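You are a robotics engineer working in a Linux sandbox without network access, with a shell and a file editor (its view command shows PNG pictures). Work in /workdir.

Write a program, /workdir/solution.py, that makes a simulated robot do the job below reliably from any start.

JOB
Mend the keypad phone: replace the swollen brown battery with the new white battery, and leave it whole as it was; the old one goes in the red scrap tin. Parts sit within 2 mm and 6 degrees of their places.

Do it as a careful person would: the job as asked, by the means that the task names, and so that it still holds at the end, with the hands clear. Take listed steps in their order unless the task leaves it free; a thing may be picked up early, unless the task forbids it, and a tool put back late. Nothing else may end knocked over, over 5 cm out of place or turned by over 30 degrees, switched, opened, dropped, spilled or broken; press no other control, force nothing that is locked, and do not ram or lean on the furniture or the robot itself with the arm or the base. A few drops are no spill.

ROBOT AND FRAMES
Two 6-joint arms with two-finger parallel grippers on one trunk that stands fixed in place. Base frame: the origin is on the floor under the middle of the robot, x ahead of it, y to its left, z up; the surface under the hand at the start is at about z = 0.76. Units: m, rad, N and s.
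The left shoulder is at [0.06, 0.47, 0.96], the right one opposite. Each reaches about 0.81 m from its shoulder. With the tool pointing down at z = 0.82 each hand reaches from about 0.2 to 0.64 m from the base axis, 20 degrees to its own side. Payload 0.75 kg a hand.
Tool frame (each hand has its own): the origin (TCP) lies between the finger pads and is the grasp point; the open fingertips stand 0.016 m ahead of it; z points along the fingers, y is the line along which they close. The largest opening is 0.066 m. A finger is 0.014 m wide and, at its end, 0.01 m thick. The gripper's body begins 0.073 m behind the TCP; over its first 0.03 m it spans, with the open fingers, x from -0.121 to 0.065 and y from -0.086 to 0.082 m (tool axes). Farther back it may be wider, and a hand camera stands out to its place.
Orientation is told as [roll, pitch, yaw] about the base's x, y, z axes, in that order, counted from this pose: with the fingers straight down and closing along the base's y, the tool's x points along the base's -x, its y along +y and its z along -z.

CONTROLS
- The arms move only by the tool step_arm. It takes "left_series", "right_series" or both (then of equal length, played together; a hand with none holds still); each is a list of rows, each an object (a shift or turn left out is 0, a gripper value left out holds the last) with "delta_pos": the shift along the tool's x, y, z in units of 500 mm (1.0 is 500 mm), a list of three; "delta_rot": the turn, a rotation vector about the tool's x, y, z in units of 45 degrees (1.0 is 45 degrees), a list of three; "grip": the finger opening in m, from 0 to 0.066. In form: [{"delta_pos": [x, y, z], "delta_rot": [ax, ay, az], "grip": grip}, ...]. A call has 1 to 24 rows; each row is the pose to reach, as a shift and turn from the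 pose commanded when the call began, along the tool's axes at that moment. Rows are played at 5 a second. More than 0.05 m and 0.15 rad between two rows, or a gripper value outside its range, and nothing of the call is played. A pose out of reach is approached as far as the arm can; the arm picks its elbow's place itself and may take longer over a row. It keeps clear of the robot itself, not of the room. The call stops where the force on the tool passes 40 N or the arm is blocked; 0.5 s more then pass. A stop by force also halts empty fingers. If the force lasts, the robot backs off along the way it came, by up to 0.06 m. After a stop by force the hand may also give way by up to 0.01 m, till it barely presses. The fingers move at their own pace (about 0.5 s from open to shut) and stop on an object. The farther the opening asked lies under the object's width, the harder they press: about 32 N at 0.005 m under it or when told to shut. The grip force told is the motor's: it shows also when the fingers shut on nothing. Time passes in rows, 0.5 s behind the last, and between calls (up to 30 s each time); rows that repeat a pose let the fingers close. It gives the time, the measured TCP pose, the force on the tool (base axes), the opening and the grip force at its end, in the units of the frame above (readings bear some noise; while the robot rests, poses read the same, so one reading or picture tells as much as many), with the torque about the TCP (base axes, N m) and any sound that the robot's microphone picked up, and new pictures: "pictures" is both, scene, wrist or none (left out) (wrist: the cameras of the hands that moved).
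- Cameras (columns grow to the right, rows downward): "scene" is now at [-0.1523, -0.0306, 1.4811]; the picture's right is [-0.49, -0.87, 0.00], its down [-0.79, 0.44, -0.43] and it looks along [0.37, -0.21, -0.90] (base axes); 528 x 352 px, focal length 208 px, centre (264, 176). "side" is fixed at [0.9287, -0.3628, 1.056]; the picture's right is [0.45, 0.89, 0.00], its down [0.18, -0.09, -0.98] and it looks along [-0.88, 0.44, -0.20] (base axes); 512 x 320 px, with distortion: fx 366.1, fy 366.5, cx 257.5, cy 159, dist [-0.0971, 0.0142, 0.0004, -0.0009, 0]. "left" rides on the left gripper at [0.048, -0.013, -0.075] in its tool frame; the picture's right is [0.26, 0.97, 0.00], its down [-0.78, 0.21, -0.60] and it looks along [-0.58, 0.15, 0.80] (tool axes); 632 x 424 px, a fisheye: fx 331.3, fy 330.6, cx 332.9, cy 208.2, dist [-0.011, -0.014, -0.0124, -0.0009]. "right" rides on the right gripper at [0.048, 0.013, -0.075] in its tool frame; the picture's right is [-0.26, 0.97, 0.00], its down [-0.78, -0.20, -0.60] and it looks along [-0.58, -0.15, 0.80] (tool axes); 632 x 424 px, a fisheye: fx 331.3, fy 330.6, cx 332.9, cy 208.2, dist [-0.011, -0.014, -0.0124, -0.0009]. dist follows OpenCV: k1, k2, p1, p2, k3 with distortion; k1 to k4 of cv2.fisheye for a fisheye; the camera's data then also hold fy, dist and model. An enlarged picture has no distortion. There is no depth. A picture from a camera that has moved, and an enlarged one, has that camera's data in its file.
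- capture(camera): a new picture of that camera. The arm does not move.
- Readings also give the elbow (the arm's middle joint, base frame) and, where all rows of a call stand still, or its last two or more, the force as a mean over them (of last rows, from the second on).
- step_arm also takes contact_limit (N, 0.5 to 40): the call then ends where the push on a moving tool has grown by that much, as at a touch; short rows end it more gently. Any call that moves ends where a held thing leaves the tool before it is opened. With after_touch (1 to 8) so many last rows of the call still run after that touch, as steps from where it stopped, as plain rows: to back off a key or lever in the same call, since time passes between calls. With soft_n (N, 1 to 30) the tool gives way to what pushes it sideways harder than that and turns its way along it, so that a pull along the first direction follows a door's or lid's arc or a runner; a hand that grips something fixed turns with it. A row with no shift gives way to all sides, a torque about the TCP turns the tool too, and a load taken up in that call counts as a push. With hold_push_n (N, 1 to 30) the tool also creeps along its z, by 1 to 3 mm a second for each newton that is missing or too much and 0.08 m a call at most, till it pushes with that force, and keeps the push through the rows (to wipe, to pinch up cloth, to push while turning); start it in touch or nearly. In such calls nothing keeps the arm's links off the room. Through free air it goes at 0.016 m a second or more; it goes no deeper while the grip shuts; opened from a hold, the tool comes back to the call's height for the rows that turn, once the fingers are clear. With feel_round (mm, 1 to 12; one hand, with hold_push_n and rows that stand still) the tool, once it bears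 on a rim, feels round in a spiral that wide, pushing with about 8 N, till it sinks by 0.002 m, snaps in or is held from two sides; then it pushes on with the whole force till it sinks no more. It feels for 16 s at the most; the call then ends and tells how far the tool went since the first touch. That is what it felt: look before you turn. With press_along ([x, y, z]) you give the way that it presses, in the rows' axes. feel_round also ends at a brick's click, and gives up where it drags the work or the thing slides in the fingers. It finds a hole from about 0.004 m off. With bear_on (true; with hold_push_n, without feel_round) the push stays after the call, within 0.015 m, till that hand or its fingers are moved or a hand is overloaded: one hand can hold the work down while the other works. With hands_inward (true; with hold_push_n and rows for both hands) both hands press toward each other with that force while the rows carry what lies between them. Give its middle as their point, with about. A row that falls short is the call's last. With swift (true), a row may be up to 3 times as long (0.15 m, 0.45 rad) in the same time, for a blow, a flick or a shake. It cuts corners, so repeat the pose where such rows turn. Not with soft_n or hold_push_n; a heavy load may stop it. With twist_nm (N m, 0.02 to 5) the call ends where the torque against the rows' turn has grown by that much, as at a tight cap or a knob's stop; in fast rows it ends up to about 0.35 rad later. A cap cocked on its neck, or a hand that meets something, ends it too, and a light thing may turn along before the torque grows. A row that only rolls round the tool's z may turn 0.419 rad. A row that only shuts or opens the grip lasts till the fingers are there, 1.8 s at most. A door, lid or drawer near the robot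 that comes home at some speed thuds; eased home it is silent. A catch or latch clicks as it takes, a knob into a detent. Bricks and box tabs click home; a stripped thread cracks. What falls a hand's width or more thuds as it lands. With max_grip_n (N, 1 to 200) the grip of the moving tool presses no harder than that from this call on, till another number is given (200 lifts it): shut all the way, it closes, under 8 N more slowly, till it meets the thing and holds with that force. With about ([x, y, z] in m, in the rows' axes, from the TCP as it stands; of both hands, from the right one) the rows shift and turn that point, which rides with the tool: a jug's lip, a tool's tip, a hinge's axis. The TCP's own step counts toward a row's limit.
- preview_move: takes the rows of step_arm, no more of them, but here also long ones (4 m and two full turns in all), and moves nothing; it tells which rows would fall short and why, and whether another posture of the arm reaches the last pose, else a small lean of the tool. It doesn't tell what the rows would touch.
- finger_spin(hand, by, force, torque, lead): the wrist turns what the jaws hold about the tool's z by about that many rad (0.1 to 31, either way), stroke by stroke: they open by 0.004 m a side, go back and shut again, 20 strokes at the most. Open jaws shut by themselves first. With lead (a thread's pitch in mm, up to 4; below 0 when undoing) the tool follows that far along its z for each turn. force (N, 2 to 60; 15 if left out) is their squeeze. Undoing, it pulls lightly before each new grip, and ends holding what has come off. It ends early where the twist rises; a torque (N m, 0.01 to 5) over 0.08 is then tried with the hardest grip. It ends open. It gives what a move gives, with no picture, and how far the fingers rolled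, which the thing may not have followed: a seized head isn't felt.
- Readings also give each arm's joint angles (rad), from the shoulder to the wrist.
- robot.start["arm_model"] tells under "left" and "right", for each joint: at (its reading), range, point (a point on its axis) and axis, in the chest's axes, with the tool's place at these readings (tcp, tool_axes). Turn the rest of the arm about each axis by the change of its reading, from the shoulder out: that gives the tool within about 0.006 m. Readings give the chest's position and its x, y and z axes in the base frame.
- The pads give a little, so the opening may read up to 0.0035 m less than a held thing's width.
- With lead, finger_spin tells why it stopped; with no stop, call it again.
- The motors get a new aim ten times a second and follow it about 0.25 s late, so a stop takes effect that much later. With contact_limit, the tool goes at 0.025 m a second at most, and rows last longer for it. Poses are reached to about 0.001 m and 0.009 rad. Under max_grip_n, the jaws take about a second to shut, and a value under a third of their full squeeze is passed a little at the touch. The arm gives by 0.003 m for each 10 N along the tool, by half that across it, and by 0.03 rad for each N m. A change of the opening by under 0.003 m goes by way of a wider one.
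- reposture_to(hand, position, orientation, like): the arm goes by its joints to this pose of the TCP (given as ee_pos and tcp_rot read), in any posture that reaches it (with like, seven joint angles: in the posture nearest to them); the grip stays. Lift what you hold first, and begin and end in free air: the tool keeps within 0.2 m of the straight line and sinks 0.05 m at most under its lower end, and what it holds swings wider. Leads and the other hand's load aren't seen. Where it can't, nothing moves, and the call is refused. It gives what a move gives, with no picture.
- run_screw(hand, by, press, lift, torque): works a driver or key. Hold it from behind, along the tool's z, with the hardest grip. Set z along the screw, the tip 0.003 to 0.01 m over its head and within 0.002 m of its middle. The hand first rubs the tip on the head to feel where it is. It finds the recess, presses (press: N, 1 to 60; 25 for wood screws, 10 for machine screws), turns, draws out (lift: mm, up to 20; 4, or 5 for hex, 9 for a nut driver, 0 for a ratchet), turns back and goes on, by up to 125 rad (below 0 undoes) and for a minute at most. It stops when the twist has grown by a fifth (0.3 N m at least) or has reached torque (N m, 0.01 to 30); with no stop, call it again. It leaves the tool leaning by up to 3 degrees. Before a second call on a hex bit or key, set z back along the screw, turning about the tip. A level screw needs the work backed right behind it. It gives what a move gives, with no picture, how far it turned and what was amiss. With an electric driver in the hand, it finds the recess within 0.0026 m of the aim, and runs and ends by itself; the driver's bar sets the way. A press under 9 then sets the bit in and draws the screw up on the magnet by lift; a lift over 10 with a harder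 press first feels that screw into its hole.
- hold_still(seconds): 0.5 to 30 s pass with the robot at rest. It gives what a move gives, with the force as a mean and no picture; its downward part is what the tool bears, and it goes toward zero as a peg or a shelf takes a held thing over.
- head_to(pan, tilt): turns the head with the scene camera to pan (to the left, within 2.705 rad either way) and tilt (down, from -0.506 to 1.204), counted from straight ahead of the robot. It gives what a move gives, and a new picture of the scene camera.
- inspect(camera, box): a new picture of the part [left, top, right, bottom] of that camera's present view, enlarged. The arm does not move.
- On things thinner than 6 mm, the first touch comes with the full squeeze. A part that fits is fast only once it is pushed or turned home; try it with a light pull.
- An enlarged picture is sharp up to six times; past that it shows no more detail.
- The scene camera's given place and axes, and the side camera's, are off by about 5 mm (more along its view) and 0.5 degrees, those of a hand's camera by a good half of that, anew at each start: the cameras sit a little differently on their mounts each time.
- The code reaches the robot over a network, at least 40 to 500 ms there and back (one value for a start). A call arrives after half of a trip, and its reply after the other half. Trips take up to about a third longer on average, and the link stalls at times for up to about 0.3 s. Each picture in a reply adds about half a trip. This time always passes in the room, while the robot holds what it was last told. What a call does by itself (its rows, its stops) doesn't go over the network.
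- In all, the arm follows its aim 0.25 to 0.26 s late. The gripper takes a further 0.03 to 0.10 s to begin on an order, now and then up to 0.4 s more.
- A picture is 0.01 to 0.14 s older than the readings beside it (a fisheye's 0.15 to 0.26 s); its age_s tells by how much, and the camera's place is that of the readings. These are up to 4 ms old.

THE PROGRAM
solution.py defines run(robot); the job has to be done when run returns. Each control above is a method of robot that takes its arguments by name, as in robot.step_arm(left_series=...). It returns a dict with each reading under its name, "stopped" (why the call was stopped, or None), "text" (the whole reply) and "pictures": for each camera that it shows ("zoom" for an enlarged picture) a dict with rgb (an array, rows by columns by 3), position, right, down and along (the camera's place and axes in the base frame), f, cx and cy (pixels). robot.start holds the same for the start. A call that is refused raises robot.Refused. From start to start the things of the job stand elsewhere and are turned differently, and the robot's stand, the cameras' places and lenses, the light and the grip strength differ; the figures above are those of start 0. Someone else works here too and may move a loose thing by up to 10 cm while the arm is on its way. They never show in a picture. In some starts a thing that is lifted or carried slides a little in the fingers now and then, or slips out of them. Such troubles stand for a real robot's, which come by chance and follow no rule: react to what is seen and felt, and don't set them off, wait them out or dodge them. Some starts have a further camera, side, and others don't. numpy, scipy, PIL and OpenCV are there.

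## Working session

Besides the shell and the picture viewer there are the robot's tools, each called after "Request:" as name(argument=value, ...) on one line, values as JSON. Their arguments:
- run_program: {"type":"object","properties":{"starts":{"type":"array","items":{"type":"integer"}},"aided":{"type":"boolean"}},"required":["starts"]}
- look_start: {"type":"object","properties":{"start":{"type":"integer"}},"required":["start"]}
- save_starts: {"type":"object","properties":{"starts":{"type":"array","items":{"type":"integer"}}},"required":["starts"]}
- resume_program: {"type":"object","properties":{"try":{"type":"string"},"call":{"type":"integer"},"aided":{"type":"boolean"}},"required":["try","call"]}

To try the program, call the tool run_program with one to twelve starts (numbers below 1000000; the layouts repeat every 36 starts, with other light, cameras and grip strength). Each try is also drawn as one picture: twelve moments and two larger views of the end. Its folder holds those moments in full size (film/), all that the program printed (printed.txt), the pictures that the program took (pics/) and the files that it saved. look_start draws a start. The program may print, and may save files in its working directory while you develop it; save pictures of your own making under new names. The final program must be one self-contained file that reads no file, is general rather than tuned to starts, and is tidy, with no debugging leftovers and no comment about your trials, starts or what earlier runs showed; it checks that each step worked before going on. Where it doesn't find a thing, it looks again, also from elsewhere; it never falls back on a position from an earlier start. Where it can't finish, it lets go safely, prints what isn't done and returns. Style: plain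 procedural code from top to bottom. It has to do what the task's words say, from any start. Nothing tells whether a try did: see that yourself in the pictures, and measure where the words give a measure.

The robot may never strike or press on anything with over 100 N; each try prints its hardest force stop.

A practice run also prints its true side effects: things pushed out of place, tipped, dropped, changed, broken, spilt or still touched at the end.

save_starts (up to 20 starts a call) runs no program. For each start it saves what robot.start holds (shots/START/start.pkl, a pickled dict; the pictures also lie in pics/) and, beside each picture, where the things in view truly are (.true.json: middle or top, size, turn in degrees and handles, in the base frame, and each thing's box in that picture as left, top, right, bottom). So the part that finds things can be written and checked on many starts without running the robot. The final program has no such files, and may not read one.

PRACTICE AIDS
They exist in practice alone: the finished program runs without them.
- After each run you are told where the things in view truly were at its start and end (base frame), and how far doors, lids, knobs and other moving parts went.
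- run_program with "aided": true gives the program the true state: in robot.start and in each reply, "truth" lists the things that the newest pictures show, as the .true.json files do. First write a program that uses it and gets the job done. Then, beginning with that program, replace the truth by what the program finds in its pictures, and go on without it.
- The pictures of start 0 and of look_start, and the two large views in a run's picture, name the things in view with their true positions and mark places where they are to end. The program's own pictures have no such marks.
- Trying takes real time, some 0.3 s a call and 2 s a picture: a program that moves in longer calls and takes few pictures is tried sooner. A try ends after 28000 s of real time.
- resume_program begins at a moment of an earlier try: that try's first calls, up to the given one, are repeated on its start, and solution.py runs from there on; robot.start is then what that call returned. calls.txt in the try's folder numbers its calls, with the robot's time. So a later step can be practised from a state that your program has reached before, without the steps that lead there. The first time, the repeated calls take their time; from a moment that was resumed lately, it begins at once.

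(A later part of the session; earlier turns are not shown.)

```bash
cd /workdir && cat a_things.py a_plan.py
```

```text
# ---------------------------------------------------------------- the things
# A thing's frame lies in the middle of its top, x along its length: the phone's at its cover, toward its head,
# a battery's toward its contacts. Drawings are in mm. Colours are brightness, green over red and green over blue.

BRIGHT, GREENER, GREYER = np.array([1.0, 0, 0]), np.array([0, 0.5, 0]), np.array([0, 1.5, -1.0])
TEAL, GREY, PALE, RED = (0.45, 0.57, -0.08), (-0.13, 0.09, -0.06), (0.05, 0.1, -0.08), (0.07, -0.42, 0)
WHITE, BEIGE, BLACK, GOLD = (0.9, 0.11, -0.07), (0.65, 0.08, 0.03), (-0.25, 0.1, -0.07), (0.6, 0, 0.12)
WOOD = (0, -0.11, 0.08)
DULL, REDDISH, TEALISH, BLUISH, GREENISH = range(5)


def lines(ends, kind, step=1.5):
    """Points along straight edges, each with its direction and the colour step from its right to its left."""
    rows = []
    for a, b in np.array(ends, float):
        length = np.linalg.norm(b - a)
        n = int(length / step) + 1
        rows += [[*(a + (b - a) * (k + 0.5) / n) / 1000, *(b - a) / length, *kind] for k in range(n)]
    return np.array(rows)


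def oblong(x0, x1, y0, y1, z):
    c = [(x0, y0, z), (x1, y0, z), (x1, y1, z), (x0, y1, z)]
    return [(c[k], c[(k + 1) % 4]) for k in range(4)]


def outline(x0, x1, width, radius, top, bottom, bevel, kind, eye):
    """The silhouette of a rounded slab as the eye sees it."""
    E = []
    for k, (a, b) in enumerate(oblong(x0 + radius, x1 - radius, radius - width / 2, width / 2 - radius, top)):
        angles = (k - 1 + np.linspace(0, 1, 5 if radius > 2 else 2)) * np.pi / 2
        arc = [np.add(b, radius * np.array([np.cos(t), np.sin(t), 0])) for t in angles]
        E += [lines([(arc[0] + np.subtract(a, b), arc[0])], kind, 2), lines(list(zip(arc, arc[1:])), kind, 3)]
    E = np.vstack(E)
    out = np.cross(E[:, 3:6], [0, 0, 1])
    sight = eye - E[:, :3]
    facing = (sight * out).sum(1)
    slope = np.arctan2(np.abs(facing), sight[:, 2])
    E[:, :3] -= out * (bevel / 1000 * (1 - np.cos(slope)))[:, None]
    inset = bevel * (1 - np.sin(slope))
    E[:, 2] = np.where(facing > 0, bottom + inset, top - inset) / 1000
    return E


def cover_edges(eye):
    return outline(-39.35, 39.35, 50, 5.8, 0, -8.8, 0.7, GREENER, eye)


def tin_edges(eye):
    return outline(-60, 60, 90, 8, 0, -28, 1, -GREENER, eye)


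def battery_edges(eye):
    """A battery's rim, its black band and its contacts."""
    top = lines(oblong(-26.3, 26.3, -16.7, 16.7, -0.1), BRIGHT, 2)
    sight = eye - top[:, :3]
    over_side = (np.cross(top[:, 3:6], [0, 0, 1]) * sight).sum(1) > 0.2 * sight[:, 2]
    rim = np.vstack([outline(-26.6, 26.6, 34, 0.8, 0, -5, 0.2, BRIGHT, eye), top[over_side]])
    E = [rim[(rim[:, 0] < 0.019) | (rim[:, 2] < -0.002)], lines([((18.8, -16, 0), (18.8, 16, 0))], BRIGHT)]
    for y in (-4, -8, -12):
        a, _, b, c = oblong(21.8, 25.6, y - 1.35, y + 1.35, 0)
        E.append(lines([a, b, c], BRIGHT, 1))
    return np.vstack(E)


def face_edges(eye):
    E = battery_edges(eye)
    return E[E[:, 2] > -0.002]


def head_edges(eye):
    """The rim of the phone's head, and its speaker's slots."""
    rim = outline(-39.3, 76.55, 50, 7.6, 0, -14.3, 2.1, GREYER, eye)
    slots = [lines(oblong(44.85, 51.9, y - 0.65, y + 0.65, 0), BRIGHT, 2.5) for y in range(-9, 10, 3)]
    return np.vstack([rim[rim[:, 0] > 0.046]] + slots)


def whole_edges(eye):
    cover = cover_edges(eye)
    return np.vstack([cover[cover[:, 0] < 0.035], lines([((39.1, -17, -0.3), (39.1, 17, -0.3))], GREENER, 2), head_edges(eye)])


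def phone_edges(eye):
    """The open phone's head, body, contacts and the walls of its bay."""
    body = outline(-39.3, 76.55, 50, 7.6, -6.9, -14.3, 1.7, GREYER, eye)
    contacts = [lines(oblong(26.5, 29.4, y - 1.15, y + 1.15, -4.15)[:3], BRIGHT) for y in (-4, -8, -12)]
    walls = [((-29.3, -17, -4.1), (-29.3, 17, -4.1)), ((26.4, 17, -4.1), (26.4, -1, -4.1))]
    for a, b in ((-27.5, -16.4), (12.5, 25)):
        walls += [((a, 18.35, -4.1), (b, 18.35, -4.1)), ((b, -18.35, -4.1), (a, -18.35, -4.1))]
    return np.vstack([head_edges(eye), body[body[:, 0] < 0.034], *contacts, lines(walls, BRIGHT)])


def empty_edges(eye):
    labels = oblong(-23.45, -3.4, -14, 14, -8) + oblong(4.45, 20.5, -13, 13, -8)
    return np.vstack([phone_edges(eye), lines(labels, BRIGHT, 2.3)])


def loaded_edges(eye):
    return np.vstack([phone_edges(eye), face_edges(eye - BAY[:3, 3]) + np.r_[BAY[:3, 3], [0] * 6]])


def battery_looks(colour, x=0, top=0, bottom=5):
    """Like all looks, patches in the order of painting: their bounds in x, y and depth, and their colour."""
    return [(x - 26.5, x + 26.5, -17, 17, top, bottom, colour), (x + 19, x + 26, -16.6, 16.6, top, top, BLACK),
            (x + 22, x + 26.5, -13, -3, top, top, GOLD), (x - 21, x - 14.4, -10.3, 10.3, top, top, (0.55, 0.1, -0.07))]


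BODY = [(-39.3, 76.7, -25, 25, 7, 16, GREY), (-37, -29, -19, 19, 4, 4, PALE), (26, 35, -22, 22, 4, 4, PALE), (26, 29.4, -13, -3, 4, 4, GOLD)]
TOP = [(39.3, 76.7, -25, 25, 0, 7, GREY), (44.4, 51.4, -9.6, 9.6, 0, 0, (0.25, 0.1, -0.07))]
LABELS = [(-23.5, -3.4, -14, 14, 8, 8, WHITE), (4.5, 20.5, -13, 13, 8, 8, (0.6, 0.08, -0.04))]

# A thing's box holds its least and most x, half its width and its height. It is gripped at middle, so deep and so hard.
COVER = dict(name='cover', box=(-0.0393, 0.0393, 0.025, 0.0085), middle=0, depth=0.0065, squeeze=20,
             edges=cover_edges, looks=[(-39.3, 39.3, -25, 25, 0, 8, TEAL)], hues=[TEALISH])
NEW = dict(name='new battery', box=(-0.0265, 0.0265, 0.017, 0.0053), middle=0, depth=0.0043, squeeze=15,
           edges=battery_edges, looks=battery_looks(WHITE), hues=[DULL])
OLD = dict(NEW, name='old battery', looks=battery_looks(BEIGE))
TIN = dict(name='tin', box=(-0.06, 0.06, 0.045, 0.028), edges=tin_edges, looks=[(-60, 60, -45, 45, 0, 18, RED)], hues=[REDDISH])
EMPTY = dict(name='phone', box=(-0.0393, 0.0767, 0.025, 0.016), middle=0.05, depth=0.012, squeeze=30,
             edges=empty_edges, looks=BODY + LABELS + TOP, hues=[DULL], weight=1.06)
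WITH_OLD = dict(EMPTY, edges=loaded_edges, looks=BODY + battery_looks(BEIGE, -1.2, 3, 3) + TOP, weight=1)
WITH_NEW = dict(WITH_OLD, looks=BODY + battery_looks(WHITE, -1.2, 3, 3) + TOP)
WHOLE = dict(EMPTY, edges=whole_edges, looks=BODY + TOP + COVER['looks'], hues=[DULL, TEALISH], weight=0.78)
BAY = frame([-0.0012, 0, -0.0032])
BENCH = frame([0.42, 0, TABLE])
HEAD = np.array([0.055, 0, 0])


def corners(thing, margin=0):
    x0, x1, y, depth = thing['box']
    return np.array([[a, b, c] for a in (x0 - margin, x1 + margin) for b in (-y - margin, y + margin) for c in (0, -depth)])


def footprint(thing):
    x0, x1, y, _ = thing['box']
    return np.array([[a, b, 0] for a in np.linspace(x0, x1, 7) for b in np.linspace(-y, y, 4)])


def lies_on(phone, thing, T, margin=0):
    """Whether a thing at T reaches over a phone, or to within this margin of it."""
    x0, x1, y, _ = WHOLE['box']
    P = apply(inv(phone) @ T, footprint(thing))
    return np.any((P[:, 0] > x0 - margin) & (P[:, 0] < x1 + margin) & (np.abs(P[:, 1]) < y + margin))


# ---------------------------------------------------------------- room and reach

def hand_balls(T, opening):
    """The hand at a pose, or at each of many, as balls (x, y, z, radius), the fingers' fourteen first."""
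    y = opening / 2
    finger = [(0, y + 0.003, 0.009, 0.007), (0.003, y + 0.006, 0, 0.009), (0.002, y + 0.011, -0.014, 0.015)]
    finger += [(x, y + 0.016, z, 0.016) for x in (-0.014, 0.015) for z in (-0.034, -0.052)]
    body = [(0, y, -0.085, 0.023) for y in np.linspace(-0.064, 0.064, 7)] + [(-0.028, 0, -0.092, 0.02), (0.025, 0, -0.092, 0.02)]
    body += [(x, y, z, r) for y in (-0.013, 0.013)
             for x, z, r in ((0.048, -0.082, 0.015), (-0.103, -0.111, 0.021), (-0.08, -0.121, 0.021), (-0.055, -0.122, 0.021))]
    wrist = [(-0.008, 0, -0.115, 0.04), (-0.008, 0, -0.15, 0.04), (0, 0, -0.195, 0.038)]
    B = np.vstack([finger, np.multiply(finger, [1, -1, 1, 1]), body, wrist])
    return np.insert(apply(T, B[:, :3]), 3, B[:, 3], axis=-1)


def arm_balls(hand, T, opening):
    elbow, wrist = forward(hand, joints_for(hand, T))[2][2:4]
    return np.vstack([hand_balls(T, opening), np.linspace([*elbow, 0.036], [*wrist, 0.036], 7)])


def clearance(A, B):
    return (np.linalg.norm(A[:, None, :3] - B[:, :3], axis=2) - A[:, None, 3] - B[:, 3]).min()


def lack(value, ample, least):
    """Zero for an ample value, rising to one at the least that will do, and far more below that."""
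    short = np.maximum(0, (ample - value) / (ample - least))
    return short ** 2 + UNFIT * (short > 1)


def strain(hand, T, opening):
    """How ill a pose, or each of many, suits the arm: by stretch, joint limits and room over the table, the tin and the trunk."""
    q, B = joints_for(hand, T), hand_balls(T, opening)
    P, radius = B[..., :3], B[..., 3]
    in_tin = apply(inv(PLACES['tin']), P)
    outside = np.abs(in_tin[..., :2]) - TIN['box'][1:3] + 0.0015
    to_wall = np.linalg.norm(np.maximum(outside, 0), axis=-1) + np.minimum(outside.max(-1), 0)
    to_trunk = np.linalg.norm(np.maximum(P[..., ::2] - [0.17, 0.83], 0), axis=-1)
    return (lack(q[..., 2], 1.2, 0.55) + lack(q[..., 4], 0.6, 0.3) + lack(leeway(hand, q), 0.3, 0.1)
            + lack((P[..., 2] - radius)[..., 14:].min(-1) - TABLE, 0.055, 0.035)
            + lack((np.hypot(to_wall, np.maximum(in_tin[..., 2], 0)) - radius).min(-1), 0.012, -0.012)
            + lack((to_trunk - radius).min(-1), 0.04, 0.005))


def tips_at(p, R):
    """The tool's pose with the fingertips at p, turned by R from straight down."""
    return frame(p, R @ DOWN) @ frame(-TIP)


def touching(p, R):
    """Likewise, with the lowest corner of the shut fingertips at p."""
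    return tips_at(p, R) @ frame(np.tanh(10 * (R @ DOWN)[2]) * [0.007, 0.005, 0])


def holds(thing):
    """The ways to hold a thing by its sides, as the tool's poses in its frame, each after its cost.
    The camera has to see the phone's head past the cover."""
    return [(pitch ** 2 + (0.15 if flip else lack(pitch, 0.1, -0.2) * (thing is COVER)),
             tips_at([thing['middle'], 0, 0.007 * abs(np.sin(pitch)) - thing['depth']], turn([0, 0, flip]) @ turn([0, pitch, 0])))
            for flip in (0, np.pi) for pitch in (-0.6, -0.45, -0.3, -0.15, 0, 0.15, 0.3, 0.45)]


def span(thing, hold):
    """The width of a thing between the fingers."""
    return 2 * thing['box'][1 if abs(hold[0, 1]) > 0.7 else 2]


def failures(hand, hold):
    """The cost of trying once more what has gone wrong."""
    return sum(0.05 + 0.25 * near(hold, other, 0.012, 0.2) for other in hand['failed'])


def hold_strain(hand, thing, T, hold):
    opening = span(thing, hold) + SLACK
    return np.maximum(strain(hand, T @ hold, opening), strain(hand, raised(T @ hold, HOVER), opening))


def carry_strain(hand, thing, T, goals, hold):
    """The strain at each of these goals and on the level way there from T, on which no joint may have to go the long way round."""
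    way = np.array([level(T[:3, 3] + u * (goals[..., :3, 3] - T[:3, 3]), heading(T) + u * swing(T, goals)) for u in np.linspace(0, 1, 4)])
    way = raised(way, 0.04) @ hold
    stride = np.abs(np.diff(joints_for(hand, way), axis=0)).max((0, -1))
    return np.maximum(hold_strain(hand, thing, goals, hold), strain(hand, way[1:3], span(thing, hold)).max(0)) + lack(-stride, -0.5, -2)


def ways_to_hold(thing, poses):
    """The hands and holds that suit a thing at one of these poses, the best first, each after its cost."""
    ways = [(cost + failures(hand, hold) + hold_strain(hand, thing, poses, hold).min(), hand, hold)
            for hand in HANDS.values() for cost, hold in holds(thing)]
    return sorted((way for way in ways if way[0] < UNFIT), key=lambda way: way[0])


def bare(C):
    return (np.abs(C[..., 1]) < 0.045) & (np.abs(C[..., 2]) < 0.06)


def cells(P):
    """Where points lie in the bench's overhead picture."""
    return np.clip(np.round((P[..., :2] - BENCH[:2, 3] + 0.3) / 0.003), 0, 200).astype(np.int32)


def ways_to_take(view, thing, T, anywhere):
    """Likewise for a thing at T, by the room that the fingers find: beside its middle or, if anywhere will do, toward or at its ends."""
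    C = overhead(view, raised(BENCH, T[2, 3] - TABLE), 0.3, 0.003)[0]
    taken = ~bare(C) & (cv2.blur((hues(C) == BLUISH) * 1.0, (3, 3)) < 0.1)
    length = thing['box'][1] - thing['box'][0]
    sites = [frame([u * length, 0, 0]) for u in (0, -0.3, 0.3)] + [level([0, 0, 0], np.pi / 2)] * (length + SLACK < WIDE)
    ways = []
    for k, site in enumerate(sites if anywhere else sites[:1]):
        fingers = [[[thing['middle'] + x, side * (span(thing, site) / 2 + y), 0] for x in (-0.006, 0, 0.006) for y in (0.008, 0.012, 0.016)]
                   for side in (-1, 1)]
        at = cells(apply(T @ site, np.array(fingers)))
        extra = 0.6 * (k > 0) + 2.5 * taken[at[..., 1], at[..., 0]].mean(1).max()
        ways += [(cost + extra + (k > 0) * (failures(hand, site @ hold) - failures(hand, hold)), hand, site @ hold)
                 for cost, hand, hold in ways_to_hold(thing, T @ site)]
    return sorted(ways, key=lambda way: way[0])


def plan_opening(phones, costs):
    """The best of these poses of the phone, the hand and hold for its cover, and the hand and pose for its head, after their cost."""
    leans = np.array([touching(HEAD, turn(lean * np.array([-np.sin(way), np.cos(way), 0])) @ turn([0, 0, way + yaw]))
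                      for way in np.radians(np.arange(-90, 91, 15)) for lean in np.radians([12, 24, 36]) for yaw in np.radians([-45, 0, 45])])
    pinning = {name: np.array([0.5 * strain(hand, phones @ lean, 0) + failures(hand, lean) for lean in leans]) for name, hand in HANDS.items()}
    plans = [(UNFIT,)]
    for cost, hold in holds(COVER):
        swept = np.vstack([hand_balls(raised(hold, height), span(COVER, hold) + SLACK) for height in (0, HOVER / 2, HOVER)])
        crowding = lack(np.array([clearance(swept, hand_balls(lean, 0)) for lean in leans]), 0.035, 0.015)
        for worker, holder in (list(HANDS.values()), list(HANDS.values())[::-1]):
            total = costs + cost + failures(worker, hold) + hold_strain(worker, COVER, phones, hold) + pinning[holder['name']] + crowding[:, None]
            lean, k = np.unravel_index(total.argmin(), total.shape)
            if clearance(arm_balls(worker, raised(phones[k] @ hold, 0.02), WIDE), arm_balls(holder, phones[k] @ leans[lean], 0)) > 0.012:
                plans.append((total.min(), phones[k], worker, hold, holder, leans[lean]))
    return min(plans, key=lambda plan: plan[0])


def free_spots(view, thing, T):
    """Poses for a thing that now lies at T, on bare table with room for the fingers, and the cost of each."""
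    C, shown = overhead(view, BENCH, 0.3, 0.003)
    free = (shown & bare(C)).astype(np.uint8)
    if thing['name'] == 'phone':
        cv2.fillConvexPoly(free, cv2.convexHull(cells(apply(T, corners(thing, 0.012)))), 1)
    elif 'home' in PLACES:
        cv2.fillConvexPoly(free, cv2.convexHull(cells(apply(PLACES['home'], corners(WHOLE, 0.008)))), 0)
    room = cv2.distanceTransform(free, cv2.DIST_L2, 3) * 0.003
    x, y, yaw = (v.ravel() for v in np.meshgrid(np.arange(0.275, 0.56, 0.015), np.arange(-0.21, 0.22, 0.015), np.arange(16) * np.pi / 8))
    spots = level(np.c_[x, y, 0 * x + TABLE + thing['box'][3]], heading(T) + yaw)
    fingers = [[thing['middle'], side * (thing['box'][2] + 0.012), 0] for side in (-1, 1)]
    at = cells(apply(spots, np.vstack([footprint(thing), fingers])))
    cost = lack(room[at[..., 1], at[..., 0]].min(1), 0.03, 0.008) + 2 * np.hypot(x - T[0, 3], y - T[1, 3]) + 0.1 * (1 - np.cos(yaw))
    best = np.argsort(cost)[:4000]
    return spots[best], cost[best]


def plan_stop(view, thing, T, ways, goals):
    """A hand, hold and free spot to lay a thing down, so that it can be taken from there to a goal, after their cost."""
    spots, costs = free_spots(view, thing, T)
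    onward = np.full(len(spots), 5.0)
    for cost, hand, hold in ways_to_hold(thing, goals)[:4]:
        goal = goals[hold_strain(hand, thing, goals, hold).argmin()]
        onward = np.minimum(onward, cost + carry_strain(hand, thing, goal, spots, hold))
    plans = [(UNFIT / 2, None, None, None)]
    for cost, hand, hold in ways[:6]:
        total = cost + costs + onward + 0.5 * carry_strain(hand, thing, T, spots, hold)
        plans.append((total.min(), hand, hold, spots[total.argmin()]))
    return min(plans, key=lambda plan: plan[0])


def plan_carry(view, thing, T, goals, anywhere=True, direct=True):
    """The hand and hold to take a thing, a spot to lay it down, and its goal; None for that where it must go by way of the spot."""
    by_spot, *stop = plan_stop(view, thing, T, ways_to_take(view, thing, T, anywhere), goals)
    ways = ways_to_take(view, thing, T, False) * direct
    costs = np.array([cost + carry_strain(hand, thing, T, goals, hold) for cost, hand, hold in ways] or [UNFIT])
    log('   plan', thing['name'], 'stop', by_spot, *[stop[0]['name'], hd(stop[1]), mm(stop[2])[[0, 1, 5]]] if stop[0] else [], *[f"direct {costs.min():.2f} {w[1]['name']} {hd(w[2])}" for w in ways[costs.min(1).argmin():][:1]] if ways else [])  #D
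    if costs.min() < by_spot + 0.4:
        way, goal = np.unravel_index(costs.argmin(), costs.shape)
        spot = plan_stop(view, thing, goals[goal], [ways[way]], goals)[3]
        return *ways[way][1:], T if spot is None else spot, goals[goal]
    if not stop[0]:
        raise Setback(f"the {thing['name']} is out of reach")
    return *stop, None


def plan_shift(view, phone):
    """A hand, hold and spot to move the phone to where both hands can work on it, after their cost."""
    spots, costs = free_spots(view, WHOLE, phone)
    plans = [(UNFIT,)]
    for cost, hand, hold in ways_to_hold(WHOLE, phone)[:1]:
        costs = costs + 0.5 * (cost + carry_strain(hand, WHOLE, phone, spots, hold))
        easy = np.argsort(costs + 4 * np.abs(spots[:, 1, 3]))[:400]
        total, *plan = plan_opening(spots[easy], costs[easy])
        plans += [(total, hand, hold, spot) for spot in plan[:1]]
    return min(plans, key=lambda plan: plan[0])
```

```bash
cd /workdir && cat a_do.py
```

```text
# ---------------------------------------------------------------- handling things

def tool_for(hand, T, place, height=0):
    """The tool's pose that puts the load, or the empty tool, at this height over a place given in the frame T."""
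    return T @ raised(place, height) @ inv(hand['held'])


def come_over(robot, hand, thing, T, hold, place=np.eye(4), grip=WIDE):
    """Brings the empty hand over a place on a thing and looks. Notes how far the hand's view of the bench lies off the scene's."""
    hand['hold'] = hold
    move(robot, hand, raised(T @ place @ hold, HOVER), 0.035, grip)
    find_camera(robot, hand)
    found = look(robot, hand, thing, T, rough=True)
    hand['offset'] = frame(np.clip(found[:3, 3] - T[:3, 3], [-0.02, -0.02, -0.008], [0.02, 0.02, 0.008]))
    return found


def close_in(robot, hand, thing, T, place, stages, grip=None):
    """Lowers the hand toward a place on the thing, and looks again after each stage: a height, or several in a row."""
    for heights in stages:
        goals = np.array([tool_for(hand, T, place, height) for height in np.atleast_1d(heights)])
        if leeway(hand, joints_for(hand, goals)).min() < 0:
            raise Setback(f"the {thing['name']} is too far off for the {hand['name']} arm")
        move(robot, hand, goals, 0.006, grip, learn=True)
        T = look(robot, hand, thing, T)
        log('   close', hand['name'], heights, gap(tool_for(hand, T, place, np.atleast_1d(heights)[-1]) @ frame(TIP), hand['pose'] @ frame(TIP)) * [1000, 1000, 1000, 57, 57, 57])  #D
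    return T


def has_hold(hand, thing):
    return abs(hand['opening'] + 0.001 - span(thing, hand['hold'])) < 0.0035


def take(robot, hand, thing, spot, base, T, place=np.eye(4)):
    """Grips a thing that has this place on a base at T, or is that base itself. The spot is where it can be laid down."""
    hold = hand['hold']
    for k, stages in enumerate([[0.028, 0.014, 0]] + [[(0.016, 0)]] * 4):
        T = close_in(robot, hand, base, T, place @ hold, stages, span(thing, hold) + SLACK)
        miss = gap(T @ place @ hold @ frame(TIP), hand['pose'] @ frame(TIP))
        if abs(miss[2]) < 0.0011 and np.hypot(*miss[:2]) < 0.0025 or miss[2] > (0.004 if k else 0.007):
            break
    if abs(miss[2]) > 0.0025:
        raise Setback(f"the fingers do not get down to the {thing['name']}")
    set_grip(robot, hand, span(thing, hold) - 0.012, max_grip_n=thing['squeeze'])
    if not has_hold(hand, thing):
        raise Setback(f"the fingers missed the {thing['name']}")
    hand.update(load=thing, held=inv(hold), spot=spot)
    return T


def check_load(robot, hand):
    """Looks at what was lifted, and makes sure that the phone has not come along with its cover."""
    if hand['load'] is not COVER:
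        return peer(robot, hand)
    pic = peer(robot, hand, apply(hand['pose'] @ hand['held'], corners(WHOLE)))
    if track(pic, dict(edges=head_edges), hand['pose'] @ hand['held'], (0.002, 0.02))[1] > 0.8:
        hand['spot'] = None
        raise Setback('the phone hangs on its cover')


def lift(robot, hand):
    move(robot, hand, raised(hand['pose'], 0.02), 0.003)
    check_load(robot, hand)


def pick_up(robot, hand, thing, T, hold, spot):
    found = come_over(robot, hand, thing, T, hold)
    if abs(swing(T, found)) > 0.4 or not near(T, found, 1, 0.15) and hold_strain(hand, thing, frame(T[:3, 3], found[:3, :3]), hold) > UNFIT:
        raise Setback(f"the {thing['name']} lies otherwise than it seemed")
    take(robot, hand, thing, spot, thing, found)
    lift(robot, hand)


def height_over_table(hand, tool):
    """How high the load's lowest corner is with the tool at this pose."""
    return apply(tool @ hand['held'], corners(hand['load']))[:, 2].min() - TABLE - hand['offset'][2, 3]


def carry(robot, hand, goal):
    """Takes the load over its goal, low but clear of the phone and the tin."""
    ends = hand['pose'], goal @ hand['hold']
    way = apply(inv(hand['offset'] @ PLACES['tin']), np.linspace(*((end @ hand['held'])[:3, 3] for end in ends), 30))
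    to_tin = np.linalg.norm(np.maximum(np.abs(way[:, :2]) - TIN['box'][1:3], 0), axis=1).min()
    height = 0.042 if to_tin < np.linalg.norm(corners(hand['load']), axis=1).max() + 0.012 else 0.028
    move(robot, hand, [raised(end, height - height_over_table(hand, end)) for end in ends], 0.02)


def release(robot, hand):
    thing = hand['load']
    PLACES[thing['name']] = hand['pose'] @ hand['held']
    hand.update(load=None, held=np.eye(4))
    set_grip(robot, hand, span(thing, hand['hold']) + SLACK)


def lower(robot, hand):
    """Lowers the load till the soft arm is held up by what bears it, eases off and lets go."""
    landed = raised(hand['pose'], -height_over_table(hand, hand['pose']))
    try:
        for depth in (0.008, 0.014, 0.02):
            move(robot, hand, raised(landed, -depth), 0.004)
            log('   lag', depth, 1000 * (hand['pose'][2, 3] - landed[2, 3] + depth), LOG[-1][2][hand['name'] + '_contact_force'])  #D
            if hand['pose'][2, 3] - landed[2, 3] + depth > 0.006:
                break
        move(robot, hand, hand['pose'])
    finally:
        release(robot, hand)


def lay_down(robot, hand):
    """Lays the load on its spot or, if the way there has failed before, where it is."""
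    spot, hand['spot'] = hand['spot'], None
    if spot is not None:
        carry(robot, hand, hand['offset'] @ spot)
    lower(robot, hand)


def clear_hands(robot):
    """Lays down what a hand still holds, and parks both."""
    for hand in sorted(HANDS.values(), key=lambda hand: hand['load'] is not None):
        if hand['load'] and has_hold(hand, hand['load']):
            lay_down(robot, hand)
        elif hand['load']:
            release(robot, hand)
        park(robot, hand)


def put_aside(robot, view, thing, T, goal, anywhere=True):
    """Lays a thing on a free spot from which it can be taken to its goal."""
    clear_hands(robot)
    hand, hold, spot, _ = plan_carry(view, thing, T, goal[None], anywhere, direct=False)
    pick_up(robot, hand, thing, T, hold, spot)
    lay_down(robot, hand)


def seat(robot, hand, form, phone, place):
    """Sets the load into its place on the phone, from a height at which it is just clear of it, and lets go."""
    carry(robot, hand, phone @ place)
    peer(robot, hand)
    pushes = 0
    for k in range(10):
        phone = close_in(robot, hand, form, phone, place, [(CLEAR + 0.014, CLEAR)])
        miss = gap(phone @ raised(place, CLEAR), hand['pose'] @ hand['held'])
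        if np.hypot(*miss[:2]) < 0.0012 + 0.0002 * k and abs(miss[2]) < 0.002 and pushes < 4:
            pushes += 1
            move(robot, hand, tool_for(hand, phone, place, -0.0015), 0.0025)
            phone = look(robot, hand, form, phone)
            log('   seated', mm(inv(phone @ place) @ hand['pose'] @ hand['held']))  #D
            if near(hand['pose'] @ hand['held'], phone @ place, 0.0025, 0.05):
                return release(robot, hand)
    raise Setback(f"the {hand['load']['name']} does not go into its place")


def install(robot, view, thing, T, form, phone, place):
    """Takes a loose part to its place on the phone or, if it cannot go there at once, to a spot from which it can."""
    hand, hold, spot, goal = plan_carry(view, thing, T, (phone @ place)[None], direct=not lies_on(phone, thing, T))
    if goal is None:
        pick_up(robot, hand, thing, T, hold, spot)
        return lay_down(robot, hand)
    # The part will hide some of the phone, so the empty hand sights it first.
    phone = come_over(robot, hand, form, phone, hold, place)
    pick_up(robot, hand, thing, T, hold, spot)
    seat(robot, hand, form, phone, place)


def sight(robot, thing, phone):
    """Brings the best placed hand over the phone, and gives it with the pose at which it sees a thing there."""
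    for _, hand, hold in ways_to_hold(NEW, phone):
        return hand, come_over(robot, hand, thing, phone, hold)
    raise Setback('the phone is out of reach')


def is_closed(robot, hand, phone, slack):
    return sits(robot, hand, phone, head_edges, cover_edges, np.eye(4), slack)


# ---------------------------------------------------------------- the job
# Each step begins with a look at the bench, does what is next to do, and tells whether all of it was done.

def pull_cover(robot, view, T, worker, hold, holder, lean):
    """One hand holds the phone down by its head while the other pulls the cover off."""
    spot = plan_stop(view, COVER, T, [(0, worker, hold)], T[None])[3]
    log('   worker', worker['name'], hd(hold), 'holder', mm(lean @ frame(R=DOWN))[3:], 'spot', mm(spot)[[0, 1, 5]])  #D
    pinned = close_in(robot, holder, WHOLE, come_over(robot, holder, WHOLE, T, lean), lean, [0.028, 0.013], 0)
    move(robot, worker, raised(T @ hold, HOVER) @ frame([0, 0, -0.06]), 0.035)
    found = take(robot, worker, COVER, spot, WHOLE, come_over(robot, worker, WHOLE, T, hold, grip=span(COVER, hold) + SLACK))
    PLACES.setdefault('home', T)
    pinned = look(robot, holder, WHOLE, pinned)
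    move(robot, holder, pinned @ lean, 0.003)
    press(robot, holder, pinned @ lean, [0, 0, -20], 6)
    move(robot, worker, found @ frame([0, 0, 0.012]) @ hold, 0.0015)
    move(robot, worker, found @ frame([-0.012, 0, 0.022]) @ hold, 0.004)
    press(robot, holder, pinned @ lean, [0, 0, 0])
    park(robot, holder)
    check_load(robot, worker)
    lay_down(robot, worker)


def open_phone(robot, view):
    form, phone = find(robot, view, [WHOLE, WITH_OLD], 0.55)
    if form is WITH_OLD or 'cover' in PLACES or any(hand['failed'] for hand in HANDS.values()):
        PLACES.setdefault('cover', phone)
        cover = find_part(robot, view, COVER)
        if form is WITH_OLD and not lies_on(phone, COVER, cover):
            if near(phone, PLACES.get('home', phone), 0.02, 0.2):
                PLACES.pop('home', None)
            return True
        if form is WITH_OLD or not is_closed(robot, *sight(robot, COVER, phone), 0.002):
            return put_aside(robot, view, COVER, cover, phone)
        clear_hands(robot)
    cost, *plan = plan_opening(phone[None], 0)
    log('   plan opening', cost)  #D
    if cost > 0.9:
        shifted, *shift = plan_shift(view, phone)
        log('   plan shift', shifted, *[mm(s)[[0, 1, 5]] for s in shift[2:]])  #D
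        if shifted + 0.3 < cost:
            hand, hold, spot = shift
            pick_up(robot, hand, WHOLE, phone, hold, spot)
            PLACES.setdefault('home', phone)
            return lay_down(robot, hand)
    if not plan:
        raise Setback('the phone is out of reach')
    pull_cover(robot, view, *plan)


def scrap_old_battery(robot, view):
    tin, untouched = PLACES['tin'], 'old battery' not in PLACES
    form, phone = find(robot, view, [WITH_OLD, EMPTY], 0.65)
    find_part(robot, view, NEW)
    T = find_in_bay(OLD, phone) if form is WITH_OLD else find_part(robot, view, OLD, but=NEW)
    if (np.abs((inv(tin) @ T)[:2, 3]) < [0.048, 0.033]).all():
        return True
    goals = np.array([tin @ level([x, 0, -0.0185], yaw) for x in (-0.012, 0, 0.012) for yaw in np.arange(16) * np.pi / 8])
    hand, hold, spot, goal = plan_carry(view, OLD, T, goals, anywhere=not near(T, phone @ BAY, 0.005, 0.3))
    if untouched and form is WITH_OLD:
        take(robot, hand, OLD, spot, WITH_OLD, come_over(robot, hand, WITH_OLD, phone, hold, BAY), BAY)
        lift(robot, hand)
    else:
        pick_up(robot, hand, OLD, T, hold, spot)
    if goal is None:
        return lay_down(robot, hand)
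    carry(robot, hand, hand['offset'] @ goal)
    close_in(robot, hand, TIN, look(robot, hand, TIN, hand['offset'] @ tin, rough=True), inv(tin) @ goal, [0.025])
    lower(robot, hand)


def fit_new_battery(robot, view):
    form, phone = find(robot, view, [EMPTY, WITH_NEW], 0.72)
    in_bay = find_in_bay(NEW, phone)
    if form is WITH_NEW:
        if sits(robot, *sight(robot, dict(WITH_NEW, edges=phone_edges), phone), phone_edges, face_edges, BAY, 0.0016):
            return True
        clear_hands(robot)
    T = find_part(robot, view, NEW, but=OLD)
    if form is WITH_NEW and near(T, in_bay, 0.02, 4):
        return put_aside(robot, view, NEW, in_bay, phone @ BAY, anywhere=not near(in_bay, phone @ BAY, 0.005, 0.3))
    install(robot, view, NEW, T, EMPTY, phone, BAY)


def press_cover(robot, hand, phone):
    """Presses the cover home with the shut fingertips. Tells whether it is flush, and has snapped in or had the hardest press."""
    tips = touching([0, 0, 0], hand['hold'][:3, :3] @ DOWN)
    for force in (10, 17, 24):
        set_grip(robot, hand, 0)
        phone = close_in(robot, hand, WHOLE, phone, tips, [(0.04, 0.026), 0.013])
        move(robot, hand, phone @ tips, 0.004)
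        press(robot, hand, phone @ tips, [0, 0, -force])
        log('   press', force, tip_in(hand, phone), LOG[-1][2][hand['name'] + '_contact_force'])  #D
        move(robot, hand, raised(phone @ tips, 0.025), 0.005)
        sounds = ' '.join(HEARD)
        if is_closed(robot, hand, phone, 0.0015) and (sounds.rfind('snap') > sounds.rfind('pop') or force > 20):
            return True


def put_phone_back(robot, view, phone):
    home = PLACES.get('home', phone)
    if near(phone, home, 0.025, 0.25):
        return True
    clear_hands(robot)
    hand, hold, spot, goal = plan_carry(view, WHOLE, phone, home[None], anywhere=False)
    pick_up(robot, hand, WHOLE, phone, hold, spot if goal is None else goal)
    lay_down(robot, hand)


def close_phone(robot, view):
    form, phone = find(robot, view, [WITH_NEW, WHOLE], 0.55)
    cover = find_part(robot, view, COVER)
    if form is WITH_NEW:
        return install(robot, view, COVER, cover, WITH_NEW, phone, frame([-0.0005, 0, 0]))
    hand, found = sight(robot, COVER, phone)
    if is_closed(robot, hand, found, 0.003):
        return press_cover(robot, hand, found) and put_phone_back(robot, view, phone)
    clear_hands(robot)
    put_aside(robot, view, COVER, find_part(robot, view, COVER), phone)


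STEPS = [(open_phone, 'taking the cover off'), (scrap_old_battery, 'putting the old battery in the tin'),
         (fit_new_battery, 'fitting the new battery'), (close_phone, 'leaving the phone closed and in its place')]


def run(robot):
    set_up(robot)
    done, tries = 0, 0
    while done < len(STEPS) and tries < 16:
        log(STEPS[done][0].__name__, 'call', len(LOG) - 1)  #D
        tries += 1
        try:
            clear_hands(robot)
            if STEPS[done][0](robot, survey(robot)):
                done, tries = done + 1, 0
        except (Setback, robot.Refused) as setback:
            log('SETBACK', setback)  #D
            print(f'Setback: {setback}')
            for hand in HANDS.values():
                hand.update(bias=np.zeros(6), failed=hand['failed'] + [hand['hold']] * (not hand['parked']))
        for hand in HANDS.values():
            hand['failed'] *= tries > 0
    for _ in range(4):
        try:
            clear_hands(robot)
        except (Setback, robot.Refused) as setback:
            print(f'Setback: {setback}')
    print('Not done: ' + ', '.join(name for _, name in STEPS[done:]) if done < len(STEPS) else 'The phone is mended.')
```

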